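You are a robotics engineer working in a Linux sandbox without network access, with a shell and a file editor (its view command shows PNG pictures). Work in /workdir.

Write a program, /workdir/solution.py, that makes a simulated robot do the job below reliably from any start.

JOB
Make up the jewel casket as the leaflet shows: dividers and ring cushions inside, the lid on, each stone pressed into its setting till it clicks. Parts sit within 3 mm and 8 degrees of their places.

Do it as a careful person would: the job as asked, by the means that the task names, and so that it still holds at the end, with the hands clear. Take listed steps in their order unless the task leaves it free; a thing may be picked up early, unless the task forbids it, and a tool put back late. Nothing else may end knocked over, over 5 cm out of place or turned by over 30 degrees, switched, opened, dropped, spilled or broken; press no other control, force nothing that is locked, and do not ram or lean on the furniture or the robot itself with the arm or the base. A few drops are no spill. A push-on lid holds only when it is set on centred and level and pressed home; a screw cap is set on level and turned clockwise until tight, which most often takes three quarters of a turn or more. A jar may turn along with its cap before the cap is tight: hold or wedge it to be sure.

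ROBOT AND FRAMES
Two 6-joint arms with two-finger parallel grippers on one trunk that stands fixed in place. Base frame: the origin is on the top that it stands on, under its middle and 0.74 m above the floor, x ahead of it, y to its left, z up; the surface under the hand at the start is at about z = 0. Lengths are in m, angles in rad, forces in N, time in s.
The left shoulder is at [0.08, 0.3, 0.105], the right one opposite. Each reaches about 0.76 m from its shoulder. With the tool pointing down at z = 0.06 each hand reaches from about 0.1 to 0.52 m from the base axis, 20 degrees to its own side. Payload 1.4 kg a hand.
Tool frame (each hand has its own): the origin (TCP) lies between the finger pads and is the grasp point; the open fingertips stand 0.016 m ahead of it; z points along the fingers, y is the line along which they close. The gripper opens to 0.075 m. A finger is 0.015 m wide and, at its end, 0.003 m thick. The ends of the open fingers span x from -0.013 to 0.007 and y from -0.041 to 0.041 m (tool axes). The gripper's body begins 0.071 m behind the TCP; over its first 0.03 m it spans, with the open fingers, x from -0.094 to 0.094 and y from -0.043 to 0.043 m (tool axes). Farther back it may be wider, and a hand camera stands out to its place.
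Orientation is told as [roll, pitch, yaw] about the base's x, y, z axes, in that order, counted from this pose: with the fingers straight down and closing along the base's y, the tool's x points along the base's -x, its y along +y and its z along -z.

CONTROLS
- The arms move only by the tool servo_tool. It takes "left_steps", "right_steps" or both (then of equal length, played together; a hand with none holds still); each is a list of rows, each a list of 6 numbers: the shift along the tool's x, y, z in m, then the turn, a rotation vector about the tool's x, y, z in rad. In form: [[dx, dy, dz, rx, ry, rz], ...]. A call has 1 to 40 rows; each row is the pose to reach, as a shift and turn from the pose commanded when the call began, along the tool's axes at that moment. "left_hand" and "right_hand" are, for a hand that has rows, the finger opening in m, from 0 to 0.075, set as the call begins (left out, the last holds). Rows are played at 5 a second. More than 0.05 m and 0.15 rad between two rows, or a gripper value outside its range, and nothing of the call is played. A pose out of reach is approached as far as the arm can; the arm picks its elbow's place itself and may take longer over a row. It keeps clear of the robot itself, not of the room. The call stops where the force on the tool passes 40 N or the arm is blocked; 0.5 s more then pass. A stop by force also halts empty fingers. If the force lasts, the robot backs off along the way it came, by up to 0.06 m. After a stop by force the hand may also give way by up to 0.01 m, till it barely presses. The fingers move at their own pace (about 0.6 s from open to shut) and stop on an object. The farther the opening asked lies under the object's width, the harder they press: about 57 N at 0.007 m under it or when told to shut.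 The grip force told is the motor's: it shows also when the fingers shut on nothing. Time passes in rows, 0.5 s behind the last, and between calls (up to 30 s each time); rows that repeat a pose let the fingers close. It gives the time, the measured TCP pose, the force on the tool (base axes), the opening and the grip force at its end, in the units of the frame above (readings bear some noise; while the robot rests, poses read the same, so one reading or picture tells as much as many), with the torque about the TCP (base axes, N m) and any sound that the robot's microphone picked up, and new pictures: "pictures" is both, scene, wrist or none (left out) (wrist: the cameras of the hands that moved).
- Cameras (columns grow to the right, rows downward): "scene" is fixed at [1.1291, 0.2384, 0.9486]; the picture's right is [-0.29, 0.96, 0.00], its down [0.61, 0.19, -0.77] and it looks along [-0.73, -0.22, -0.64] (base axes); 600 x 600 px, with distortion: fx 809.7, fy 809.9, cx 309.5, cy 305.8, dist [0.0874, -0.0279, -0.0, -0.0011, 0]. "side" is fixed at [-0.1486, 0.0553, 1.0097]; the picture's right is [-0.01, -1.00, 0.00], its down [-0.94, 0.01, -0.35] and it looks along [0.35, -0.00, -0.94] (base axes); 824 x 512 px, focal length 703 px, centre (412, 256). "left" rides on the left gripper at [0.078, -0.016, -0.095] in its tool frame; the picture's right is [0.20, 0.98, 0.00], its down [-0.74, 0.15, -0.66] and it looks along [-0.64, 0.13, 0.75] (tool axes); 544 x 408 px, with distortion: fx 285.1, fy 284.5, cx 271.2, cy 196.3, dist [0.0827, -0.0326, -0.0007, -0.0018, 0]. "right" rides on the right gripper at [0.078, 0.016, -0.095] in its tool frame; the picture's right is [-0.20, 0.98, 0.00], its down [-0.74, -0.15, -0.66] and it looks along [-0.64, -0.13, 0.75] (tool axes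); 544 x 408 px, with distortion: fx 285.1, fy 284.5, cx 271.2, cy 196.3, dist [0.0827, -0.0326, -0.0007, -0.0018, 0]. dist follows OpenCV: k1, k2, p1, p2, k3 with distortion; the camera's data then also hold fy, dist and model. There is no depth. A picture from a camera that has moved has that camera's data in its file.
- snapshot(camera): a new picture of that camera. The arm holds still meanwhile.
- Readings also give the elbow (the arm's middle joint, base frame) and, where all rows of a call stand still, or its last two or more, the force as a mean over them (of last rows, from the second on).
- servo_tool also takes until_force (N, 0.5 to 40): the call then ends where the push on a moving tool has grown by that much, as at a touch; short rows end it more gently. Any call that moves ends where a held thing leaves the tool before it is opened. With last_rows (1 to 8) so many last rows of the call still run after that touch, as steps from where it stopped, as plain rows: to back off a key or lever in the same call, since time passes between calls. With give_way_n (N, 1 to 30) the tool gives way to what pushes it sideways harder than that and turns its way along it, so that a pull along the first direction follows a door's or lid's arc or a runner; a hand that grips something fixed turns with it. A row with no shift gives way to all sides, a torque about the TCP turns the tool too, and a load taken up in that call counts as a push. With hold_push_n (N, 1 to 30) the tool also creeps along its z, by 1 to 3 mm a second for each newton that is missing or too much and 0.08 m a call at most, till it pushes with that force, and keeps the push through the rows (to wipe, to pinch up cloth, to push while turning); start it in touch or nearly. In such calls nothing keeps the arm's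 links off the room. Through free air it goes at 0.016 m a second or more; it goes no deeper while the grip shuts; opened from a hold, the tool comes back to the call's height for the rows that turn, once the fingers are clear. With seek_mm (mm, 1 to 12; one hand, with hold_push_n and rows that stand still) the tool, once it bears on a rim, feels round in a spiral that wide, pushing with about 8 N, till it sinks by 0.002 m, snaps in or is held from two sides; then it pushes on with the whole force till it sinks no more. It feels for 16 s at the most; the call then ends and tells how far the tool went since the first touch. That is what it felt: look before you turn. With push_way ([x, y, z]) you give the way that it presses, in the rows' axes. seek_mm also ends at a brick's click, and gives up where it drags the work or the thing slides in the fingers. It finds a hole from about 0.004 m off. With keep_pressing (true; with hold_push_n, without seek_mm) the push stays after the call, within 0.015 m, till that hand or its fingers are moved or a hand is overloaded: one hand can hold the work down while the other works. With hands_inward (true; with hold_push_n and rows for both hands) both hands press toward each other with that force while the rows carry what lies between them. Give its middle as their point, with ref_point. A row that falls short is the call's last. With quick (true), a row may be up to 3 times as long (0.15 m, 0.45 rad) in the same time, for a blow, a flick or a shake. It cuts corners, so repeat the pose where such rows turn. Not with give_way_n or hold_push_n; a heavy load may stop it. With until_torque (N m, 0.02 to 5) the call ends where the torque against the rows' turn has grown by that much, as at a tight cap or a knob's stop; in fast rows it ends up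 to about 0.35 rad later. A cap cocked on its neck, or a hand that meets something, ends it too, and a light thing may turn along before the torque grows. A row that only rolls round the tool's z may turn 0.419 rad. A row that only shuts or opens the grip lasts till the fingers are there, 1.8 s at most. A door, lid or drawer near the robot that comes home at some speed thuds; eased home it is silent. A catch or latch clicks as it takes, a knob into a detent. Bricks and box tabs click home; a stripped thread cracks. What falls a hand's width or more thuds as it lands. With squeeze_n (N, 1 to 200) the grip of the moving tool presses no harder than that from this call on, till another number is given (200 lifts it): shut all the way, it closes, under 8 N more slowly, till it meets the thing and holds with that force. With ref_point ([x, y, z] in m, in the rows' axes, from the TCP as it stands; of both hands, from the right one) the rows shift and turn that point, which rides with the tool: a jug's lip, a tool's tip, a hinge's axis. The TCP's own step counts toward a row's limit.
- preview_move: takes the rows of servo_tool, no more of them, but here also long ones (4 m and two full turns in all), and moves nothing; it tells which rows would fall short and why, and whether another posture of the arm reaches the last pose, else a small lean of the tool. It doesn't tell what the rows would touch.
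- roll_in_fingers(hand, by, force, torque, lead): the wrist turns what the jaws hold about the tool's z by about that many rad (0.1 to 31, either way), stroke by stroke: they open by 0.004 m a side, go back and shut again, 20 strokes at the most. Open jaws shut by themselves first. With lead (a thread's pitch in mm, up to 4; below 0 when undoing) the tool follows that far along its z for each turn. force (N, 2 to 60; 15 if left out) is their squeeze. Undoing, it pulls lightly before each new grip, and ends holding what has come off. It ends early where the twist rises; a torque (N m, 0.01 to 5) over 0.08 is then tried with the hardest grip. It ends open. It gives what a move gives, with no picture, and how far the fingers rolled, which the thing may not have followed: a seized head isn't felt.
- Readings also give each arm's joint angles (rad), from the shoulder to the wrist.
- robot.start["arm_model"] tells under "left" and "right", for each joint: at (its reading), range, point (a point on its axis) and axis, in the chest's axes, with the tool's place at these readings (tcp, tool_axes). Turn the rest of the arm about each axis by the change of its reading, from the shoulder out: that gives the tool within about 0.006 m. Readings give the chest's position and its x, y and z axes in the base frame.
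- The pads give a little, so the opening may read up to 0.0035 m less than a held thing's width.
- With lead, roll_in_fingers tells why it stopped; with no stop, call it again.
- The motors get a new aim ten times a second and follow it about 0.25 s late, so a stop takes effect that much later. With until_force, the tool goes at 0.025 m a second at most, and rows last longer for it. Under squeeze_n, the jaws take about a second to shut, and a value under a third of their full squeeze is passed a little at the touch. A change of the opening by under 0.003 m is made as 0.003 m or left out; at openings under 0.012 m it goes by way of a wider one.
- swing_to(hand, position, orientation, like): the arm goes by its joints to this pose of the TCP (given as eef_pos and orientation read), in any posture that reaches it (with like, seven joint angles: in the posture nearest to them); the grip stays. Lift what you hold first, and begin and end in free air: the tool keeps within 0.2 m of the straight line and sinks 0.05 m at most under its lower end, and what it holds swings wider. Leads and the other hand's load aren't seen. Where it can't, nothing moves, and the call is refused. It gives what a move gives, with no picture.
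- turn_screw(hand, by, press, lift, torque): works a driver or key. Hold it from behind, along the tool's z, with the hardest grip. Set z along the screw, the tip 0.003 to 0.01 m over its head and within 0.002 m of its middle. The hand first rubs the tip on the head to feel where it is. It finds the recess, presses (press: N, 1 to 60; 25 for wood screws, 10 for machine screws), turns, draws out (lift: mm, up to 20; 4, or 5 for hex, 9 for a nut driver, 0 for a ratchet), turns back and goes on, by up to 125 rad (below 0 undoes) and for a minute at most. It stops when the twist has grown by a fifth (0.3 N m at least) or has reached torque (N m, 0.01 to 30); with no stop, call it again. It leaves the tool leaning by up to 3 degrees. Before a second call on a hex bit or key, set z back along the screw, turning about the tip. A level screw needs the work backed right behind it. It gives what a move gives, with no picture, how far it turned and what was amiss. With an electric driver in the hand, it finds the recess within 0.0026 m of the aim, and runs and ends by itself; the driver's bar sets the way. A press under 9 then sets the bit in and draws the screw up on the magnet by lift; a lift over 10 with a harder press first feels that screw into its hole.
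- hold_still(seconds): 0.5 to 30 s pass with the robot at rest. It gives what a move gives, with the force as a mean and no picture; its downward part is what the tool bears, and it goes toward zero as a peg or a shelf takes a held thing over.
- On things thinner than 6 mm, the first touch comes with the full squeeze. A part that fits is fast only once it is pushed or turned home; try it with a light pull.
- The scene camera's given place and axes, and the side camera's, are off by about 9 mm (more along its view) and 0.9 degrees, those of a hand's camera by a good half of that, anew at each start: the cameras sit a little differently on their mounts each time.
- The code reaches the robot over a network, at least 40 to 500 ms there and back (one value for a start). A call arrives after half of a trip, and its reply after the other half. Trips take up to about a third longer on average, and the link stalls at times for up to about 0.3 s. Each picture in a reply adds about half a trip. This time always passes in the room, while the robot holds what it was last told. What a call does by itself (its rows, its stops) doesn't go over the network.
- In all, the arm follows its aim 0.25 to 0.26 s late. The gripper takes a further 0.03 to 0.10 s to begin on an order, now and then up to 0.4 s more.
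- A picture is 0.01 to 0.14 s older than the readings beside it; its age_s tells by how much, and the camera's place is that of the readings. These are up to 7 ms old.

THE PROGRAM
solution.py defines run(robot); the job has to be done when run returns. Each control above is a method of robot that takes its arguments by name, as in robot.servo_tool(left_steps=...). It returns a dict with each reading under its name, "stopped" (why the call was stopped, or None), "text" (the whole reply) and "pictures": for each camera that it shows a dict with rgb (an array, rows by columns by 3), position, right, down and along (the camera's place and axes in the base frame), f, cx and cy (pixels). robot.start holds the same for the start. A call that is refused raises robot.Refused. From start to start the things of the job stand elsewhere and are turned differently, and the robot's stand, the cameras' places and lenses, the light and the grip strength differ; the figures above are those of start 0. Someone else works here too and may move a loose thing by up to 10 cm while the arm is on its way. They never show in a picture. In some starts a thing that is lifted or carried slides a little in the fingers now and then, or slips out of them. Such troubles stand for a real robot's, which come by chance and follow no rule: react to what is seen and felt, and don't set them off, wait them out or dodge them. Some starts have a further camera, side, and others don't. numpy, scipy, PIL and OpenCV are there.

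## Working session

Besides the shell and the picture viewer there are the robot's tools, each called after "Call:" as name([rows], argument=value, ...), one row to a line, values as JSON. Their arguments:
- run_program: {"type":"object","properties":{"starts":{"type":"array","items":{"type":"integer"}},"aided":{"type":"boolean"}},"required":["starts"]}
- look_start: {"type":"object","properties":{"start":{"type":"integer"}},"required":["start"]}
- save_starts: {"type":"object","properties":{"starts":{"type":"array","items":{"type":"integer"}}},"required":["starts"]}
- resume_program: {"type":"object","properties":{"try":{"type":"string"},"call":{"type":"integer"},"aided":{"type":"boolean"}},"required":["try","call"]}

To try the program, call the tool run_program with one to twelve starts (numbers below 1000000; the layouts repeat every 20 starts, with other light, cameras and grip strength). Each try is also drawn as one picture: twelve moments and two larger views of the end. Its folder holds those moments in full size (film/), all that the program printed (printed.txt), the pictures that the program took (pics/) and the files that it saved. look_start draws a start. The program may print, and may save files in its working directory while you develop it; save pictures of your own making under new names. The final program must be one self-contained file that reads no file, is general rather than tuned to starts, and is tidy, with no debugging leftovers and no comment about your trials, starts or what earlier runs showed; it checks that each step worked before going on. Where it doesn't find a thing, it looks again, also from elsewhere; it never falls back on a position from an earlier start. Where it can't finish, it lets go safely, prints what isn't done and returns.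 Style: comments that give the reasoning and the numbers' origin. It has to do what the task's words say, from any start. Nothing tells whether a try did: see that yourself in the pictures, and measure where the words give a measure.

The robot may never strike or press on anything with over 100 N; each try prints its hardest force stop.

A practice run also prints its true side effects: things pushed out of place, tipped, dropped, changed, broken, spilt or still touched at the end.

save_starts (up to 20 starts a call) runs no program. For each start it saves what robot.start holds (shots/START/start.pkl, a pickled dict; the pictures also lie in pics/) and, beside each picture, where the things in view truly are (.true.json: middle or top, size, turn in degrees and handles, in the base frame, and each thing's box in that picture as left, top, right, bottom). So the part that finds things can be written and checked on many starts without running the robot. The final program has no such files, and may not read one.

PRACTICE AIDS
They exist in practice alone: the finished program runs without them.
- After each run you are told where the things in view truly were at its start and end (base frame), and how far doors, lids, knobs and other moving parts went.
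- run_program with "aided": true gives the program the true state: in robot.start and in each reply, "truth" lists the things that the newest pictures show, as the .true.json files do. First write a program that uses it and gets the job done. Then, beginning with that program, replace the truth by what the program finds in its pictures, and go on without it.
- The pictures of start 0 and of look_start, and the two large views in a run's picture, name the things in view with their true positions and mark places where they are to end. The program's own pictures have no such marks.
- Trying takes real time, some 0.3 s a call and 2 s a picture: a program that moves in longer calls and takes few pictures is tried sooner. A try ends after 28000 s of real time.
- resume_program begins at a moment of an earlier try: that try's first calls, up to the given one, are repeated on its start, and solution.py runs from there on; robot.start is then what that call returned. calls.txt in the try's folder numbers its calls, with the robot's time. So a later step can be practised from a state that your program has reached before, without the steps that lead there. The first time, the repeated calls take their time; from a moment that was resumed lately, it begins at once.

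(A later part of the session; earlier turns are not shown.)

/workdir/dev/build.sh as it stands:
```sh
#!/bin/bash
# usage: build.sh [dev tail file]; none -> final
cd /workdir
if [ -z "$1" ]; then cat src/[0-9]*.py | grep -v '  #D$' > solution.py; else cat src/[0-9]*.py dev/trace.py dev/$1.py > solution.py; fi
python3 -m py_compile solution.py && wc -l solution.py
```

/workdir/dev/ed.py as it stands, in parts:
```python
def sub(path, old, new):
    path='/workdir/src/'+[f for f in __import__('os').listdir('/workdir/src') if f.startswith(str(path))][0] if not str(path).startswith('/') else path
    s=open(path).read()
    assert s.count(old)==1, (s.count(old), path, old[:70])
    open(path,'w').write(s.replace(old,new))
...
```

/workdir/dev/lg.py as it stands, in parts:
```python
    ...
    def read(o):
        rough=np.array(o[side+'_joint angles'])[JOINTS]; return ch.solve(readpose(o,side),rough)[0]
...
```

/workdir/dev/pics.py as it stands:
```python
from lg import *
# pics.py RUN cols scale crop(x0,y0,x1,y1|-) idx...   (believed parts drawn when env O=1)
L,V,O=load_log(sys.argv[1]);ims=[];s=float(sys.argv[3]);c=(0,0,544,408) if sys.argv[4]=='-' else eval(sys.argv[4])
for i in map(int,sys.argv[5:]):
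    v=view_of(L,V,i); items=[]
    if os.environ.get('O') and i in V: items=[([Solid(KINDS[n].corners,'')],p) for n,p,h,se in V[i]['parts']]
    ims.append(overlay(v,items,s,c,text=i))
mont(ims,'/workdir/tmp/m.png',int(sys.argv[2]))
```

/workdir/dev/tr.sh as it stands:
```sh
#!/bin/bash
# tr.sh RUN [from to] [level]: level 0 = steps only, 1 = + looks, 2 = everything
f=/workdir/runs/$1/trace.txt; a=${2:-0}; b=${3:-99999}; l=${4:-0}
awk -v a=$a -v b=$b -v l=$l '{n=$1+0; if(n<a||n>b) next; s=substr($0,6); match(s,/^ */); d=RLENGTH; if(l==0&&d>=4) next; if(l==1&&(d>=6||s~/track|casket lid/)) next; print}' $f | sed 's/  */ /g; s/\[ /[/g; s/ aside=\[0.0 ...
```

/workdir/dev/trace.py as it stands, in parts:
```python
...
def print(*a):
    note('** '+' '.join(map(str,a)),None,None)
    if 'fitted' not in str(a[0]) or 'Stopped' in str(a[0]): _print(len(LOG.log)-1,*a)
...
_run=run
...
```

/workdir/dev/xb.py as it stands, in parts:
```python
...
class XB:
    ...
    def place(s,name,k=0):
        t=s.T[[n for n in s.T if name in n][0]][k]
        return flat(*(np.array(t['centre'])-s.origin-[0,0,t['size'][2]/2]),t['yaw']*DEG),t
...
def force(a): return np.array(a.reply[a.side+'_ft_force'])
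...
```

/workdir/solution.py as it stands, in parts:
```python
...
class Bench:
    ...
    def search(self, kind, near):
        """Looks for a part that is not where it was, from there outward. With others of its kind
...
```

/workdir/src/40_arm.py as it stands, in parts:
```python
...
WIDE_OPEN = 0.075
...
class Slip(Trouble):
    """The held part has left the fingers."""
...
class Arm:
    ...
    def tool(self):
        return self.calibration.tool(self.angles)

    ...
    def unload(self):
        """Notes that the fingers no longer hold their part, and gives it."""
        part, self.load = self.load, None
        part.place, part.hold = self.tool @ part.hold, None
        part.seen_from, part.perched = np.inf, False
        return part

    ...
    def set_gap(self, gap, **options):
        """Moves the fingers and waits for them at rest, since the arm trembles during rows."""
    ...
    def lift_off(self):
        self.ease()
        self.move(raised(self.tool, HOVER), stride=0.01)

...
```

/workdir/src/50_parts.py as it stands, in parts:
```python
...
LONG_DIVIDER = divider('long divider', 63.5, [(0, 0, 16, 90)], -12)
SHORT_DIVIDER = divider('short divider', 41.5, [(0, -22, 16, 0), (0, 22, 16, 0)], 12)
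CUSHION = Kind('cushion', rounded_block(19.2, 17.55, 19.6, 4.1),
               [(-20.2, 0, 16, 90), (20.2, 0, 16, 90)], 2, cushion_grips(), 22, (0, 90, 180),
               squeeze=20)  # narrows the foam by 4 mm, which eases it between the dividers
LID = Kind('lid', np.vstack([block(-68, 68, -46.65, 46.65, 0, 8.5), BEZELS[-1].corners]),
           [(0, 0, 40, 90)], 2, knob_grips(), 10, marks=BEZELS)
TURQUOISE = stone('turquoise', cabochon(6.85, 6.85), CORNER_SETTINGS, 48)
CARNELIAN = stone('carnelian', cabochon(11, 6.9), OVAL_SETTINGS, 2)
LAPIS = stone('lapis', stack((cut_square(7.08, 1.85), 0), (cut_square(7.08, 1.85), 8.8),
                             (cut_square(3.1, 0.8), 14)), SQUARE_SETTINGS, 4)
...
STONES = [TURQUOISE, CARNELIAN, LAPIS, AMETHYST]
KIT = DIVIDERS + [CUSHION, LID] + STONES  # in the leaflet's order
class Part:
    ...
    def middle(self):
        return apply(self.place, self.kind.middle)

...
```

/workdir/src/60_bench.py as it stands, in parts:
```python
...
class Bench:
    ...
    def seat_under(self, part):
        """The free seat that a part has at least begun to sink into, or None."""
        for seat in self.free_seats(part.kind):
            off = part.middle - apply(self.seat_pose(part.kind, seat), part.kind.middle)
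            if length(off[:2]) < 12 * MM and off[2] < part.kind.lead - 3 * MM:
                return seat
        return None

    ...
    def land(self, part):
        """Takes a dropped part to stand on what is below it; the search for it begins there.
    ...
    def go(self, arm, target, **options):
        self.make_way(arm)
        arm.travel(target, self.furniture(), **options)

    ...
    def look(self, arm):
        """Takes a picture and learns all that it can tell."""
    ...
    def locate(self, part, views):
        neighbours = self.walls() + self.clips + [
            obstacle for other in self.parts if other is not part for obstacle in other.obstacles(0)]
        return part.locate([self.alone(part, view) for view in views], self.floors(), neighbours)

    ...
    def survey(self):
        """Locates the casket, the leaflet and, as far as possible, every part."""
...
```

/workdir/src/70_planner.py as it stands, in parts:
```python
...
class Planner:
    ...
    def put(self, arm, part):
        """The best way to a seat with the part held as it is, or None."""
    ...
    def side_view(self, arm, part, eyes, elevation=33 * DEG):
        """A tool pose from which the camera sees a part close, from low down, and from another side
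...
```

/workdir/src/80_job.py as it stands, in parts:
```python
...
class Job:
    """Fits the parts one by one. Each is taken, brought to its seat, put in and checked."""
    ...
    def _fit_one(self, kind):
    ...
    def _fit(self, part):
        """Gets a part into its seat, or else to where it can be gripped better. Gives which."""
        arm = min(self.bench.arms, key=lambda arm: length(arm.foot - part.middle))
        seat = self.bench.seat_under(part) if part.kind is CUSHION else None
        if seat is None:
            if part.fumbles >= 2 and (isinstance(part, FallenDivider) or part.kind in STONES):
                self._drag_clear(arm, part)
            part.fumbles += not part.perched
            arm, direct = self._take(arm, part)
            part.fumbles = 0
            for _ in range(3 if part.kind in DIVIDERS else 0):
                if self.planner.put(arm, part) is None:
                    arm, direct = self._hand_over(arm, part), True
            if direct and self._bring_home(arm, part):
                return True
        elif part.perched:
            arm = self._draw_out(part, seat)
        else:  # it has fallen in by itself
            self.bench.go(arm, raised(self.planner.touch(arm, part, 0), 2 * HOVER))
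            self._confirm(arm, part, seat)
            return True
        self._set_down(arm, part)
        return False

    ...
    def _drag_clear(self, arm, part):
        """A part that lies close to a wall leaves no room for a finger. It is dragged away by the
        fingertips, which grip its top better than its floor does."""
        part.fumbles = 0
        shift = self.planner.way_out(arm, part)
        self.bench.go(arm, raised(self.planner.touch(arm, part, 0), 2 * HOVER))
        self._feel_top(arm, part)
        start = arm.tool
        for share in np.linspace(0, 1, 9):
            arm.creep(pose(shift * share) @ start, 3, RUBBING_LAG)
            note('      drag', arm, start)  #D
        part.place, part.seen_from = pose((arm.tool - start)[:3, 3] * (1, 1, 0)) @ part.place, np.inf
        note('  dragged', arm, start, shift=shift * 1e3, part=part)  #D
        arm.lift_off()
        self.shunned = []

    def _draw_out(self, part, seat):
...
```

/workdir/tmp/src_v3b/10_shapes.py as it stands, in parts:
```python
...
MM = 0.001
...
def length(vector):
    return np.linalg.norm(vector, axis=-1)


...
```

```bash
cd /workdir; cat > dev/x13.py <<'E'
# dividers dropped beside the frame or in the casket, and dragged; then lid and turquoises dropped by the wall and dragged
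def experiment(robot):
    global KIT
    rng=np.random.default_rng(int(abs(robot.start['right_eef_pos'][0])*1e6))
    put_in=Job._put_in; done=set(); force=set()
    def make_up(s):
        s.bench.survey()
        s._fit_one(LONG_DIVIDER); s._fit_one(SHORT_DIVIDER); s._fit_one(LID)
        for kind in (TURQUOISE,CARNELIAN,LAPIS): s._fit_one(kind)
    Job.make_up=make_up
    def faulty(s,arm,part,put):
        key=part.kind.name
        if part.kind is not LID and key not in done:
            done.add(key); force.add(key); tool=put.tool.copy()
            if part.kind in STONES:
                out=rng.uniform(8,13); u=rng.uniform(-1,1); side=rng.choice([-1,1])
                xy=np.array((side*(47+out),u*65) if rng.random()<.5 else (u*45,side*(69+out)))*MM
                tool[:3,3]=np.r_[xy,.082]
            elif part.kind is LONG_DIVIDER: tool[:3,3]+=(rng.choice([-.072,.072,.015]),0,.04)
            else: tool[:3,3]+=(0,np.sign(tool[1,3])*rng.choice([.072,.02]),.04)
            s.bench.go(arm,tool); p=arm.unload(); arm.set_gap(arm.load_gap+.016,squeeze_n=200)
            print('drop',part.kind.name,np.round(tool[:3,3]*1e3)); raise Slip('dropped (fitted)')
        return put_in(s,arm,part,put)
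    Job._put_in=faulty
    fit=Job._fit
    def forced(s,part):
        if part.kind.name in force and part.place[2,3]<.04 and part.fumbles==0 and length(part.middle[:2])<.14:
            force.discard(part.kind.name); part.fumbles=2
            if part.kind in STONES:
                arm=min(s.bench.arms,key=lambda arm:length(arm.foot-part.middle)); s.bench.go(arm,s.planner.side_view(arm,part,[]),gap=WIDE_OPEN); v=s.bench.look(arm); s.bench.locate(part,[v])
        return fit(s,part)
    Job._fit=forced
    _run(robot)
E
bash dev/build.sh x13
```

```text
2961 solution.py
```

Call:
run_program(starts=[292], aided=true)

```text
start 292: the program ran to its end; ended at 1521 s after 1001 calls; force stops 0; side effects: none; picture: runs/061_start292/film.png
truly, at the start (base frame, m): long divider middle [0.23, 0.202, 0.023], turned -90.0 degrees; short divider middle [0.325, 0.137, 0.023], turned 0.0 degrees; short divider middle [0.325, 0.192, 0.023], turned 0.0 degrees; ring cushion middle [0.411, 0.336, 0.016], turned 56.0 degrees; ring cushion middle [0.302, 0.284, 0.022], turned -46.0 degrees; casket lid middle [0.377, -0.173, 0.027], turned -90.0 degrees; round turquoise stone middle [0.144, -0.224, 0.007], turned -4.0 degrees; round turquoise stone middle [0.158, -0.141, 0.007], turned -16.0 degrees; round turquoise stone middle [0.379, -0.285, 0.019], turned -91.0 degrees; round turquoise stone middle [0.309, -0.096, 0.019], turned 104.0 degrees; oval carnelian stone middle [0.16, -0.003, 0.007], turned -66.0 degrees; oval carnelian stone middle [0.39, -0.318, 0.012], turned 93.0 degrees; square lapis stone middle [0.217, -0.336, 0.007], turned -176.0 degrees; square lapis stone middle [0.308, -0.189, 0.019], turned 41.0 degrees; round amethyst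 stone middle [0.285, -0.334, 0.007], turned 90.0 degrees; casket body middle [0.315, 0.002, 0.029], turned -90.0 degrees
truly, at the end (base frame, m): long divider middle [0.315, 0.002, 0.027], turned 90.0 degrees; short divider middle [0.314, -0.02, 0.027], turned 180.0 degrees; short divider middle [0.325, 0.192, 0.023], turned 0.0 degrees; ring cushion middle [0.411, 0.337, 0.016], turned 56.0 degrees; ring cushion middle [0.302, 0.284, 0.022], turned -46.0 degrees; casket lid middle [0.314, 0.002, 0.055], turned -90.0 degrees; round turquoise stone middle [0.144, -0.224, 0.007], turned -4.0 degrees; round turquoise stone middle [0.158, -0.141, 0.007], turned -16.0 degrees; round turquoise stone middle [0.379, -0.285, 0.019], turned -91.0 degrees; round turquoise stone middle [0.344, -0.048, 0.056], turned 94.0 degrees; oval carnelian stone middle [0.391, 0.002, 0.019], turned -97.0 degrees; oval carnelian stone middle [0.284, 0.002, 0.056], turned -92.0 degrees; square lapis stone middle [0.217, -0.336, 0.007], turned -176.0 degrees; square lapis stone middle [0.315, -0.034, 0.056], turned 180.0 degrees; round amethyst stone middle [0.285, -0.334, 0.007], turned 90.0 degrees; casket body middle [0.315, 0.002, 0.029], turned -90.0 degrees
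62 drop long divider [15.0 12.0 78.0]
234 drop short divider [13.0 94.0 79.0]
448 drop turquoise [-16.0 -80.0  82.0]
486 turquoise: it is no longer where it was
651 drop carnelian [58.0  2.0 82.0]
729 carnelian: no sure grip was found
822 drop lapis [ 43.0 -81.0  82.0]
860 lapis: it is no longer where it was
calls 1002 pics 125 cpu 235
```

```bash
cd /workdir; bash dev/tr.sh 061_start292 60 1001 0 | grep -v "pick\|hold\|closed\|put \| in " | cut -c1-170
```

```text
 62 ** drop long divider [15.0 12.0 78.0]
 62 ** long divider: dropped (fitted)
 92 touch r d[1.1 0.1 5.4] r[-0.0 -0.3 0.0] at[27 -28 49] across=0.94 excess=5.4
 101 dragged r d[-14.4 0.3 -8.7] r[0.1 0.6 0.2] at[13 -28 41] est[14.5 -17.4 17.0] y81 t7 true[15 4 42] y-90 t14 shift=[-15.0 0.0 0.0]
 103 take kind=long divider at=[14.5 -17.4 17.0]
 133 meet usable=188 score=7.87 width=3.0 rough=False
 138 offer r d[1.7 0.4 1.3] r[0.4 -0.2 -0.2] at[-87 -1 151] est[-120.0 12.6 141.9] y-20 t55 true[-119 13 142] y163 t55
 204 touch l d[-0.3 -0.1 -1.1] r[-0.1 0.0 0.0] at[-1 11 52] across=0.87 excess=-1.1
 208 slots n=81 share=0.88
 208 ** long divider: fitted
 208 take kind=short divider at=[9.5 135.2 22.0]
 234 ** drop short divider [13.0 94.0 79.0]
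 234 ** short divider: dropped (fitted)
 255 touch l d[0.2 -0.2 -1.8] r[0.1 0.1 0.1] at[-11 92 48] across=0.87 excess=-1.8
 264 dragged l d[-10.1 9.9 -3.6] r[-0.1 0.1 0.2] at[-21 102 45] est[-10.4 102.5 22.7] y-180 t0 true[-1 93 23] y0 t0 shift=[-10.6 10.6 0.0]
 266 take kind=short divider at=[-10.4 102.5 22.7]
 291 meet usable=318 score=7.11 width=3.0 rough=False
 297 offer l d[-0.0 -0.2 0.2] r[-0.1 0.1 0.0] at[-89 -2 150] est[-78.1 -4.5 132.3] y2 t68 true[-78 -5 132] y-161 t69
 369 touch r d[0.2 0.5 -1.5] r[0.1 0.0 0.1] at[11 -20 51] across=0.86 excess=-1.5
 373 slots n=59 share=0.78
 373 ** short divider: fitted
 373 take kind=lid at=[63.0 -175.7 27.0]
 421 lid off=[0.1 0.1 0.0 -0.1 -0.0 0.1]
 421 ** lid: fitted
 421 take kind=turquoise at=[-7.0 -97.1 19.0]
 448 ** drop turquoise [-16.0 -80.0 82.0]
 448 ** turquoise: dropped (fitted)
 470 touch r d[-0.3 0.7 -4.9] r[0.2 0.1 0.1] at[-14 -79 45] across=1.0 excess=-4.9
 479 dragged r d[-0.7 -16.1 -6.5] r[0.0 0.1 -0.2] at[-15 -95 38] est[-15.9 -96.0 28.3] y90 t0 true[-18 -92 19] y176 t90 shift=[-0.0 -15.0 0.0]
 481 take kind=turquoise at=[-15.9 -96.0 28.3]
 486 ** turquoise: it is no longer where it was
 489 take kind=turquoise at=[-16.7 -105.0 19.0]
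 508 set down r d[-60.2 132.0 17.7] r[-25.4 -115.0 131.4] at[-22 -116 47] tilt=96 on_mat=True
 533 take kind=turquoise at=[41.6 -240.4 21.8]
 553 set down r d[70.7 -94.9 17.6] r[-52.8 64.8 65.0] at[44 -235 46] tilt=12 on_mat=True
 574 take kind=turquoise at=[-21.2 -139.6 19.0]
 615 !! heard=snap
 621 done est[28.5 -49.8 56.2] y90 t0 true[29 -50 56] y93 t0 miss=0.6
 621 ** turquoise: fitted
 621 take kind=carnelian at=[-155.0 -5.0 7.0]
 651 ** drop carnelian [58.0 2.0 82.0]
 651 ** carnelian: dropped (fitted)
 672 touch l d[-0.2 0.8 -5.2] r[-0.0 -0.0 0.0] at[58 1 45] across=0.0 excess=-5.2
 681 dragged l d[14.0 3.5 -4.6] r[-0.0 0.1 0.0] at[72 5 40] est[81.2 8.2 28.3] y90 t0 true[70 -1 19] y-89 t90 shift=[14.5 3.9 0.0]
 683 take kind=carnelian at=[81.2 8.2 28.3]
 729 ** carnelian: no sure grip was found
 732 take kind=carnelian at=[71.8 -314.5 19.0]
 790 !! heard=snap
 796 done est[-30.8 -0.5 56.5] y90 t0 true[-31 0 56] y-93 t0 miss=0.7
 796 ** carnelian: fitted
 796 take kind=lapis at=[-7.5 -191.8 19.0]
 822 ** drop lapis [43.0 -81.0 82.0]
 822 ** lapis: dropped (fitted)
 844 touch r d[0.3 0.2 -4.5] r[-0.0 0.2 0.0] at[45 -79 45] across=0.97 excess=-4.5
 853 dragged r d[-4.6 -14.6 -4.3] r[0.0 0.1 0.0] at[40 -93 41] est[38.6 -93.6 28.3] y90 t0 true[38 -107 19] y-69 t90 shift=[-3.9 -14.5 0.0]
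 855 take kind=lapis at=[38.6 -93.6 28.3]
 860 ** lapis: it is no longer where it was
 863 take kind=lapis at=[36.5 -107.9 19.0]
 888 set down r d[21.1 111.1 15.5] r[-0.6 0.0 -117.6] at[40 -108 45] tilt=90 on_mat=True
 908 take kind=lapis at=[19.5 -221.3 18.5]
 933 set down r d[-0.8 1.4 17.4] r[-90.8 34.4 112.5] at[12 -219 46] tilt=12 on_mat=True
 955 take kind=lapis at=[18.2 -219.6 19.0]
 991 !! heard=snap
 997 done est[-0.7 -35.9 56.3] y90 t0 true[0 -36 56] y180 t0 miss=0.5
 997 ** lapis: fitted
```

```bash
cd /workdir; bash dev/tr.sh 061_start292 681 732 1 | cut -c1-200; O=1 python3 dev/pics.py 061_start292 3 0.9 - $(bash dev/tr.sh 061_start292 683 729 2 | grep " track" | awk '{print $1}' | head -6)
```

```text
 681 dragged l d[14.0 3.5 -4.6] r[-0.0 0.1 0.0] at[72 5 40] est[81.2 8.2 28.3] y90 t0 true[70 -1 19] y-89 t90 shift=[14.5 3.9 0.0]
 683 take kind=carnelian at=[81.2 8.2 28.3]
 683 pick l d[-9.9 -6.8 -3.2] r[12.1 0.3 0.1] at[71 4 69] est[81.2 8.2 28.3] y90 t0 true[70 -1 19] y-89 t90 score=1.22 lean=12 gap=30.0
 688 pick l d[0.8 -4.3 20.6] r[-15.5 -21.0 108.9] at[82 7 93] est[81.2 8.2 28.3] y90 t0 true[76 0 19] y-97 t132 score=1.13 lean=12 gap=30.0
 693 pick l d[1.5 -3.1 22.4] r[-21.1 -9.9 49.5] at[83 8 94] est[81.2 8.2 28.3] y90 t0 true[76 0 19] y-97 t132 score=1.13 lean=12 gap=30.0
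 698 pick l d[13.2 22.8 10.7] r[-21.4 6.8 -29.3] at[94 34 83] est[81.2 8.2 28.3] y90 t0 true[76 0 19] y-97 t132 score=1.17 lean=12 gap=30.0
 703 locate kind=carnelian planes=[16] cost=29 margin=6 tilt=135
 703 pick l d[-0.3 12.1 23.7] r[4.4 -56.1 -29.4] at[67 33 92] est[63.3 13.3 28.4] y27 t135 true[76 0 19] y-97 t132 score=-2.57 lean=144 gap=32.0
 708 mount side=left share=0.48 at=[75.2 -19.6 -91.6]
 708 pick r d[-156.3 -398.8 91.8] r[-34.2 39.5 -143.1] at[-82 -402 160] est[70.9 4.2 28.4] y27 t135 true[76 0 19] y-97 t132 score=-1.84 lean=96 gap=38.0
 714 locate kind=carnelian planes=[19] cost=39 margin=38 tilt=0
 729 ** carnelian: no sure grip was found
 732 take kind=carnelian at=[71.8 -314.5 19.0]
 732 pick r d[7.7 335.6 57.0] r[13.6 -17.7 79.2] at[79 21 119] est[71.8 -314.5 19.0] y0 t0 true[75 -321 12] y95 t40 score=3.04 lean=0 gap=21.5
```

View /workdir/tmp/m.png

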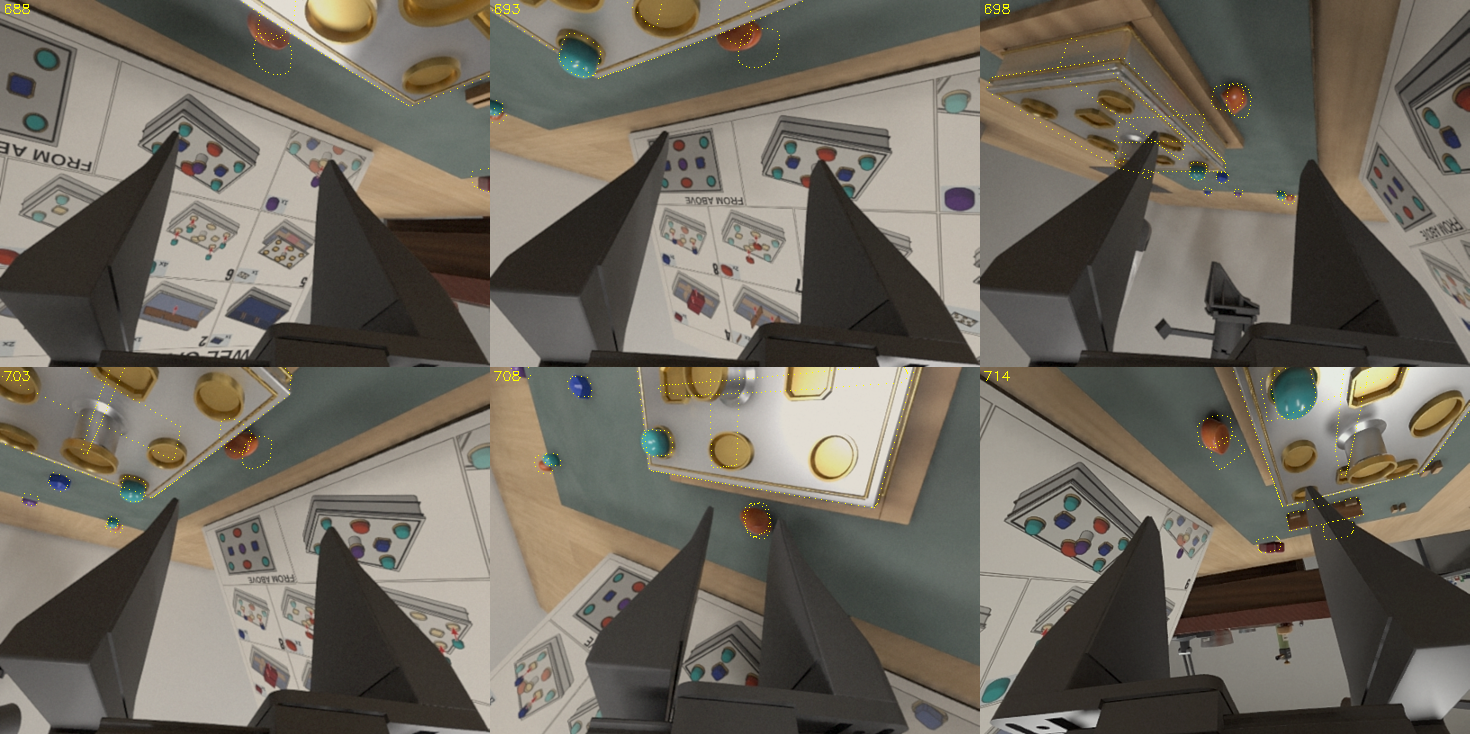

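```bash
cd /workdir; cat > tmp/e.py <<'E'
import sys; sys.path.insert(0,'dev')
from ed import *
sub('80','''        seat = self.bench.seat_under(part) if part.kind is CUSHION else None
        if seat is None:
            if part.fumbles >= 2 and (isinstance(part, FallenDivider) or part.kind in STONES):
                self._drag_clear(arm, part)
            part.fumbles''','''        if part.fumbles >= 2 and (isinstance(part, FallenDivider) or part.kind in STONES):
            self._drag_clear(arm, part)
            return False
        seat = self.bench.seat_under(part) if part.kind is CUSHION else None
        if seat is None:
            part.fumbles''')
sub('80','''        arm.lift_off()
        self.shunned = []
''','''        self.bench.land(part)
        arm.lift_off()
        self.shunned = []
''')
E
python3 tmp/e.py; cat src/10_shapes.py | head -130
```

```text
"""Makes up the jewel casket in the leaflet's order, guided by the two hand cameras.

The arms' readings are some degrees and millimetres off, while the parts fit to about half a
millimetre. So every picture is matched against the outlines of the bench, which calibrates
the arm that took it, and every part is steered by where it is seen to be.

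All places are in the bench frame: its origin lies on the table under the middle of the
casket's wooden frame, x runs across the mat toward the leaflet, y along the mat toward the
dividers, z up. Poses are 4 x 4 matrices; a twist is a shift followed by a rotation vector.
"""
import collections
import contextlib
import copy
import itertools
import re

import cv2
import numpy as np
from scipy.spatial.distance import cdist
from scipy.spatial.transform import Rotation

MM = 0.001
DEG = np.pi / 180
UP = np.array([0.0, 0.0, 1.0])


# ---------------------------------------------------------------- poses

def pose(position=(0, 0, 0), turn=(0, 0, 0)):
    """The pose with this position and rotation vector. Like the functions that follow, it also
    takes whole arrays of them."""
    position, turn = np.broadcast_arrays(np.asarray(position, float), np.asarray(turn, float))
    matrix = np.zeros(turn.shape[:-1] + (4, 4))
    turns = Rotation.from_rotvec(turn.reshape(-1, 3).copy()).as_matrix()
    matrix[..., :3, :3] = turns.reshape(turn.shape + (3,))
    matrix[..., :3, 3], matrix[..., 3, 3] = position, 1
    return matrix


def from_twist(twist):
    return pose(twist[..., :3], twist[..., 3:])


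def to_twist(matrix):
    shift = matrix[..., :3, 3]
    turn = Rotation.from_matrix(matrix[..., :3, :3].reshape(-1, 3, 3)).as_rotvec()
    return np.concatenate([shift, turn.reshape(shift.shape)], -1)


inverse = np.linalg.inv


def apply(matrix, points):
    shift = matrix[..., :3, 3] if np.ndim(points) == 1 else matrix[..., None, :3, 3]
    return np.asarray(points, float) @ matrix[..., :3, :3].swapaxes(-1, -2) + shift


def flat(x, y, z=0.0, yaw=0.0):
    """A level pose."""
    return pose((x, y, z), np.multiply.outer(yaw, UP))


def raised(matrix, height):
    return pose(np.multiply.outer(height, UP)) @ matrix


def yaw_of(matrix):
    return np.arctan2(matrix[..., 1, 0] - matrix[..., 0, 1], matrix[..., 0, 0] + matrix[..., 1, 1])


def level(place, height):
    return flat(*place[:2, 3], height, yaw_of(place))


def tilt_of(matrix):
    return np.arccos(np.clip(matrix[..., 2, 2], -1, 1))


def angle_between(first, second):
    trace = (first[..., :3, :3] * second[..., :3, :3]).sum((-1, -2))
    return np.arccos(np.clip((trace - 1) / 2, -1, 1))


def length(vector):
    return np.linalg.norm(vector, axis=-1)


def unit(vector):
    return vector / (length(vector)[..., None] + 1e-12)


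def distance_to_segment(points, start, end):
    way = end - start
    share = np.clip(((points - start) * way).sum(-1) / ((way * way).sum(-1) + 1e-12), 0, 1)
    return length(points - start - share[..., None] * way)


def spread(shift, turn):
    """The covariance of a twist from its standard deviations (numbers or triples)."""
    return np.diag(np.r_[np.broadcast_to(shift, 3), np.broadcast_to(turn, 3)] ** 2)


def carry_twist(matrix):
    """The 6 x 6 map of a small twist about a pose's own axes to one about its parent's."""
    turn, (x, y, z) = matrix[:3, :3], matrix[:3, 3]
    lever = np.array([[0, -z, y], [z, 0, -x], [-y, x, 0]])
    return np.block([[turn, lever @ turn], [np.zeros((3, 3)), turn]])


# ---------------------------------------------------------------- shapes
# Things are described as convex solids, given by their corners. The sizes (written in mm)
# are those of the kit and of the gripper, measured by triangulation from the hand cameras.

def block(x0, x1, y0, y1, z0, z1):
    return np.array(list(itertools.product((x0, x1), (y0, y1), (z0, z1))), float) * MM


def oval(a, b, count=32):
    angle = np.arange(count) * 2 * np.pi / count
    return np.c_[a * np.cos(angle), b * np.sin(angle)]


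def cut_square(half, cut):
    return np.array([[sx * (half - cut * k), sy * (half - cut * (1 - k))]
                     for sx in (-1, 1) for sy in (-1, 1) for k in (0, 1)])


def stack(*layers):
    """A solid through several outlines, each given with its height."""
    return np.vstack([np.c_[xy, np.full(len(xy), z)] for xy, z in layers]) * MM
```

```bash
cd /workdir; sed -n '130,$p' src/10_shapes.py; sed -n '30,140p' src/20_vision.py
```

```text
    return np.vstack([np.c_[xy, np.full(len(xy), z)] for xy, z in layers]) * MM


def cabochon(a, b):
    """A stone with a straight girdle under a low dome."""
    layers = (1, 0), (1, 9.6), (0.9, 10.9), (0.7, 12.2), (0.4, 13.3), (0.1, 14)
    return stack(*[(oval(a * scale, b * scale, 20), z) for scale, z in layers])


def rounded_block(a, b, height, radius):
    eighth = unit(np.array(list(itertools.product((0, 1, 2), repeat=3)))[1:])
    corner = np.array([a, b, height / 2]) - radius + eighth * radius
    return np.vstack([corner * signs + UP * height / 2
                      for signs in itertools.product((-1, 1), repeat=3)]) * MM


class Solid:
    """A convex solid, the colour cue that marks its outline, and how far off it can be seen."""

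    def __init__(self, corners, cue, sight=0.35, fine=False):
        self.corners, self.cue, self.sight = corners, cue, sight
        self.fine = fine  # so thin that a wide search would take its neighbour for it


MAT_TOP = 12 * MM
MAT_HALF = np.array([124.5, 309.0]) * MM
MAT_COLOUR = np.array([72.0, 80.0, 74.0])
LEAFLET_HALF, LEAFLET_LENGTH, LEAFLET_LEAN = 0.21, 0.297, 26.5 * DEG  # an A3 sheet on an easel
RIM_TOP = 46 * MM
MAT = Solid(block(-124.8, 123.8, -309.3, 309.3, 11.99, 12), 'mat', sight=0.45)
FRAME = Solid(block(-58.2, 58.2, -80.3, 80.3, 12, 21.3), 'wood')
OPENING = Solid(block(-43.5, 43.5, -65.6, 65.6, 45.19, 45.2), 'lining')
RIBS = [Solid(corners, 'rib', sight=0.22, fine=True)
        for wall in (-1, 1) for side in (-1, 1) for corners in (
            block(side * 2, side * 4.5, wall * 63.8, wall * 61, 16, 37.7),
            block(wall * 41.7, wall * 38.9, -22 + side * 2, -22 + side * 4.5, 16, 37.7),
            block(wall * 41.7, wall * 38.9, 22 + side * 2, 22 + side * 4.5, 16, 37.7))]

# The finger as three cross-sections along the tool's z. Each has the corners front inside,
# front outside, rear inside and rear outside, as (x, distance from the pad's face).
FINGER_SECTIONS = [
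    (13.4, [(6.9, -0.1), (6.9, 2.9), (-4.5, -0.1), (-4.5, 0.9)]),
    (-6.6, [(7.0, 0.4), (5.3, 6.8), (-21.9, 0.15), (-21.9, 1.15)]),
    (-42.0, [(7.0, 2.8), (7.3, 18.7), (-55.7, 3.1), (-55.7, 4.1)]),
    (-66.0, [(8.0, 4.0), (8.0, 24.0), (-92.0, 4.0), (-92.0, 22.0)]),
]
FINGER_COLOUR = np.array([35.0, 32.0, 28.5])  # where the mat has the colour above
FINGERTIP = 14.5 * MM  # ahead of the TCP, found by touching the mat
HAND_BODY = np.array(  # the gripper's body, the heels of its fingers, and the wrist behind it
    list(itertools.product(np.linspace(-94, 12, 8), np.linspace(-43, 43, 7), (-71, -105)))
    + list(itertools.product([-94], np.linspace(-43, 43, 7), [-58]))
    + list(itertools.product(np.linspace(-90, 0, 4), (-45, 0, 45), (-140, -180, -220)))) * MM
HAND_CAMERA = np.array(  # its housing and stalk, as counted from the lens
    list(itertools.product((0, 17, 35), (-18, 0, 18), (0, -19, -38)))
    + list(itertools.product((-25, -50), (-18, 18), (-15, -35)))) * MM
HAND_FACE = block(-94, 0, -60, 60, -72, -66)  # the part of the gripper's body that the camera sees


def finger_solids(gap):
    """Both fingers in the tool frame, each as three solids from the tip back."""
    rings = [np.array([(x, y, z) for x, y in ring]) * MM + (0, gap / 2, 0)
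             for z, ring in FINGER_SECTIONS]
    return [Solid(np.vstack(pair) * (1, side, 1), 'finger')
            for pair in zip(rings, rings[1:]) for side in (-1, 1)]


def hand_points(gap):
    """Points all over the hand, closest together at the fingertips, for finding collisions."""
    rings = np.array([[(x, y, z) for x, y in ring] for z, ring in FINGER_SECTIONS]) * MM
    rings[0, :, 2] = FINGERTIP
    rings[:2, 3, 1] = 3 * MM  # to the touch, a finger is this thick right to its rear edge
    points = []
    for level in (0, 0.15, 0.3, 0.5, 0.75, 1, 1.2, 1.45, 1.7, 2, 2.5, 3):
        k = min(int(level), 2)
        ring = rings[k] + (rings[k + 1] - rings[k]) * (level - k)
        points += [ring[:2] + (ring[2:] - ring[:2]) * share for share in np.linspace(0, 1, 5)]
    finger = np.vstack(points) + (0, gap / 2, 0)
    return np.vstack([finger, finger * (1, -1, 1), HAND_BODY])


class Obstacle:
    """An upright prism with half sizes (a, b) between two heights; round if b is None."""

    def __init__(self, place, a, b, bottom, top):
        self.into = inverse(place @ pose((0, 0, (bottom + top) / 2)))
        self.half, self.radius = ((0, 0), a) if b is None else ((a, b), 0)
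        self.half_height = (top - bottom) / 2
        self.top = apply(place, (0, 0, top))[2]

    def distance(self, points):
        local = np.abs(apply(self.into, points))
        x, y = local[..., 0] - self.half[0], local[..., 1] - self.half[1]
        aside = corner_distance(x, y) - self.radius
        return corner_distance(aside, local[..., 2] - self.half_height)

    def hides(self, points, eye, margin=-0.2 * MM):
        """Which points lie behind it, taken as a box and grown by the margin."""
        half = np.r_[np.add(self.half, self.radius), self.half_height] + margin
        start = apply(self.into, points)
        ray = apply(self.into, eye) - start + 1e-12
        low, high = (-half - start) / ray, (half - start) / ray
        enter, leave = np.minimum(low, high).max(-1), np.maximum(low, high).min(-1)
        return (leave > np.maximum(enter, 0)) & (enter < 1)


def box(place, a, b, bottom, top):
    """An obstacle with its sizes in mm."""
    return Obstacle(place, a * MM, b and b * MM, bottom * MM, top * MM)


def four_walls(place, a, b, thickness, top):
    """A hollow box that stands on the mat, with its outer half sizes in mm."""
    half = thickness / 2
    return [box(place @ flat(side * x * MM, side * y * MM), u, v, 12, top)
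            for side in (-1, 1) for x, y, u, v in ((a - half, 0, half, b), (0, b - half, a, half))]


CASKET_BOX = box(np.eye(4), 47, 69, 12, 46)
FRAME_BOX = box(np.eye(4), 58.2, 80.3, 12, 21.3)
FRAME_BARS = four_walls(np.eye(4), 58.2, 80.3, 11.2, 21.3)
MAT_BOX = box(np.eye(4), 124.5, 309.3, 0, 12)
TABLE_BOX = box(np.eye(4), 330, 600, -50, 0)


def corner_distance(x, y):
    """The signed distance from the quarter plane where both x and y are negative."""
    return np.hypot(np.maximum(x, 0), np.maximum(y, 0)) + np.minimum(np.maximum(x, y), 0)


def clearance(places, points, obstacles, enough=0.03):
    """For each pose, how near the points that it carries come to any obstacle."""
    places = np.reshape(places, (-1, 4, 4))
    room = np.full(len(places), enough)
    # Taken in small clusters, most points are ruled out by the distance of their middle.
    cells = np.unique(np.floor(points / 0.045), axis=0, return_inverse=True)[1].ravel()
    clusters = [points[cells == cell] for cell in range(cells.max() + 1)]
    middles = apply(places, [cluster.mean(0) for cluster in clusters])
    radii = np.array([length(cluster - cluster.mean(0)).max() for cluster in clusters])
    for obstacle in obstacles:
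        near = obstacle.distance(middles) - radii < room[:, None]
        for k in np.flatnonzero(near.any(0)):
            close = near[:, k]
            distance = obstacle.distance(apply(places[close], clusters[k])).min(1)
            room[close] = np.minimum(room[close], distance)
    return room
    'gold': (lambda c: -blueness(c) + redness(c) / 2, 0.1, lambda i, o: blueness(i) < -0.1),
    'divider': (lambda c: log_ratio(c, 0, 2), 0.15, lambda i, o: redness(i) > 0.15),
}


class View:
    """A picture from a hand's camera, with its lens and its pose in the bench frame."""

    def __init__(self, picture, gain):
        self.rgb = picture['rgb'].astype(np.float32) * gain.astype(np.float32)
        self.focal = np.array([picture['f'], picture.get('fy', picture['f'])])
        self.centre = np.array([picture['cx'], picture['cy']])
        self.dist = np.asarray(picture.get('dist', np.zeros(5)), float)
        self.camera = np.eye(4)
        self.blocked = np.zeros(self.rgb.shape[:2], np.uint8)
        self.blobs = {}  # by colour, filled when first asked for

    @property
    def eye(self):
        return self.camera[:3, 3]

    def project(self, points):
        """Pixels of points, by OpenCV's lens model. Points far outside the view stay outside."""
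        local = (np.asarray(points, float) - self.eye) @ self.camera[:3, :3]
        xy = local[..., :2] / np.maximum(local[..., 2:], 1e-3)
        x, y = xy[..., 0], xy[..., 1]
        k1, k2, p1, p2 = self.dist[:4]
        r2 = np.minimum(x * x + y * y, 2.0)
        radial = 1 + k1 * r2 + k2 * r2 * r2
        near = r2 < 2.0
        bent = np.stack([x * radial + near * (2 * p1 * x * y + p2 * (r2 + 2 * x * x)),
                         y * radial + near * (2 * p2 * x * y + p1 * (r2 + 2 * y * y))], -1)
        return np.clip(bent * self.focal + self.centre, -5000, 5000)

    def rays(self, pixels):
        """The directions in which the pixels look."""
        bent = ((np.asarray(pixels, float) - self.centre) / self.focal).reshape(-1, 1, 2)
        xy = cv2.undistortPoints(bent, np.eye(3), self.dist)[:, 0]
        return unit(np.c_[xy, np.ones(len(xy))] @ self.camera[:3, :3].T)

    def shows(self, pixels, border=4):
        """Which pixels lie in the picture and clear of the hand and of what it holds."""
        rows, columns = self.blocked.shape
        u, v = np.round(pixels[..., 0]).astype(int), np.round(pixels[..., 1]).astype(int)
        inside = (u >= border) & (u < columns - border) & (v >= border) & (v < rows - border)
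        return inside & (self.blocked[np.clip(v, 0, rows - 1), np.clip(u, 0, columns - 1)] == 0)

    def without(self, shapes, margin=4):
        """The same view with some convex shapes blocked out, and a margin of pixels round them."""
        other = copy.copy(self)
        other.blocked, other.blobs = self.blocked.copy(), {}
        for corners in shapes:
            hull = cv2.convexHull(np.round(self.project(corners)).astype(np.int32))
            cv2.fillConvexPoly(other.blocked, hull, 1)
            cv2.polylines(other.blocked, [hull], True, 1, 2 * margin)
        return other

    def sample(self, pixels):
        return cv2.remap(self.rgb, pixels.astype(np.float32), None, cv2.INTER_LINEAR,
                         borderMode=cv2.BORDER_REPLICATE)

    def plan(self, height, centre, half, step):
        """The picture laid on a level plane: colours, where they are valid, and their places."""
        xs, ys = (centre[k] + np.arange(-half[k], half[k], step) for k in (0, 1))
        points = np.stack([*np.meshgrid(xs, ys, indexing='ij'),
                           np.full((len(xs), len(ys)), height)], -1)
        pixels = self.project(points)
        return self.sample(pixels), self.shows(pixels), points


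def outline(corners, eye, spacing):
    """Points along the outline of a convex solid, a given angle apart as seen from the eye,
    and the outline's direction at each."""
    rays = corners - eye
    axis = unit(rays.mean(0))
    if (unit(rays) @ axis).min() < 0.2:  # a wide flat solid right under the eye
        axis = -UP
    across = unit(np.cross(axis, (0.36, 0.48, 0.8)))
    depth = np.maximum(rays @ axis, 1e-3)
    image = np.c_[rays @ across, rays @ np.cross(axis, across)] / depth[:, None]
    order = cv2.convexHull((image * 1000).astype(np.float32), returnPoints=False)[:, 0]
    start = corners[order]
    edge = np.roll(start, -1, 0) - start
    angle = np.linalg.norm(edge, axis=1) / np.linalg.norm(start + edge / 2 - eye, axis=1)
    travelled = np.r_[0, np.cumsum(angle)]
    marks = np.arange(spacing / 2, travelled[-1], spacing)
    k = np.searchsorted(travelled, marks) - 1
    return start[k] + edge[k] * ((marks - travelled[k]) / angle[k])[:, None], unit(edge[k])


def find_edges(view, cue, pixels, normals, reach):
    """How far along each normal the cue's edge lies, in pixels, and where one was found."""
    measure, least, plausible = CUES[cue]
    steps = np.arange(-reach - 3, reach + 3.01, 0.5)
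    line = pixels[:, None] + normals[:, None] * steps[:, None]
    along = normals[:, None, ::-1] * (1, -1)
    colours = sum(view.sample(line + along * k) for k in (-1, 0, 1)) / 3
    kernel = np.array([[1, 2, 2, 1, 0, -1, -2, -2, -1]]) / 6
    drop = cv2.filter2D(measure(colours).astype(np.float32), -1, kernel)[:, 6:-6]
    steps = steps[6:-6]
    best = (drop * (1 - 0.4 * (steps / (reach + 1)) ** 2)).argmax(1)
    index = np.arange(len(pixels))
    window = colours[index[:, None], best[:, None] + np.arange(13)]
    inner, outer = window[:, 1:4].mean(1), window[:, -4:-1].mean(1)
    # Blur mixes colours linearly, so the exact place is where their difference changes fastest.
    # Most of the common brightness is left out of it, since shadows lie along many edges.
    common = unit(unit(inner) + unit(outer))
    contrast = inner - outer - 0.7 * common * ((inner - outer) * common).sum(1, keepdims=True)
    slope = np.maximum(-np.diff((window * contrast[:, None]).sum(2)), 0) ** 2
    slope *= np.hanning(14)[1:-1]
    offset = steps[best] + slope @ (np.arange(12) - 5.5) / 2 / (slope.sum(1) + 1e-9)
```

```bash
cd /workdir; bash dev/build.sh; cat > dev/lint.py <<'E'
import ast,re,builtins,dis,types,collections
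src=open('/workdir/solution.py').read()
for n,l in enumerate(src.split('\n'),1):
    if len(l)>104: print('long',n,len(l))
    if l!=l.rstrip(): print('trail',n)
    if re.search(r'\b(note\(|TODO|debug|truth|trial|aided|pickle|open\()',l): print('sus',n,l.strip()[:90])
G={}; code=compile(src,'s','exec'); exec(code,G)
def walk(c):
    for i in dis.get_instructions(c):
        if i.opname in('LOAD_GLOBAL',) and i.argval not in G and not hasattr(builtins,i.argval): print('undefined',i.argval,c.co_name)
    for k in c.co_consts:
        if isinstance(k,types.CodeType): walk(k)
walk(code)
T=ast.parse(src); loads=collections.Counter()
for n in ast.walk(T):
    if isinstance(n,ast.Name) and isinstance(n.ctx,ast.Load): loads[n.id]+=1
    if isinstance(n,ast.Attribute) and isinstance(n.ctx,ast.Load): loads[n.attr]+=1
for n in ast.walk(T):
    if isinstance(n,(ast.FunctionDef,ast.ClassDef)) and not loads[n.name] and not n.name.startswith('__'): print('unused def',n.name)
    if isinstance(n,ast.Attribute) and isinstance(n.ctx,ast.Store) and not loads[n.attr]: print('unused attr',n.attr)
    if isinstance(n,ast.FunctionDef):
        L={m.id for m in ast.walk(n) if isinstance(m,ast.Name) and isinstance(m.ctx,ast.Load)}
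        for m in ast.walk(n):
            if isinstance(m,ast.Name) and isinstance(m.ctx,ast.Store) and m.id not in L and m.id!='_': print('unused local',n.name,m.id)
        for a in n.args.args:
            if a.arg not in L and a.arg!='self': print('unused arg',n.name,a.arg)
for k in G:
    if not k.startswith('__') and not loads[k]: print('unused global',k)
E
python3 dev/lint.py
```

```text
2842 solution.py
unused arg hidden_on_fingers eye
unused arg hidden_on_fingers solid
unused def run
unused arg locate neighbours
unused arg locate floors
unused arg locate neighbours
unused arg locate reaches
unused global run
```

```bash
cd /workdir; cp solution.py tmp/final_v3.py; rm -rf tmp/src_v3; cp -r src tmp/src_v3; cat tmp/endtruth.py
```

```text
import sys; sys.path.insert(0,'/workdir/dev')
from lg import *
for r in sys.argv[1:]:
    L,V,O=load_log(r)
    i=max(i for i,l in enumerate(L) if l[2].get('pictures') and any('cushion' in t['name'] for t in l[2].get('truth',[])))
    print(r,truth(L,O,i,'cushion'))
```

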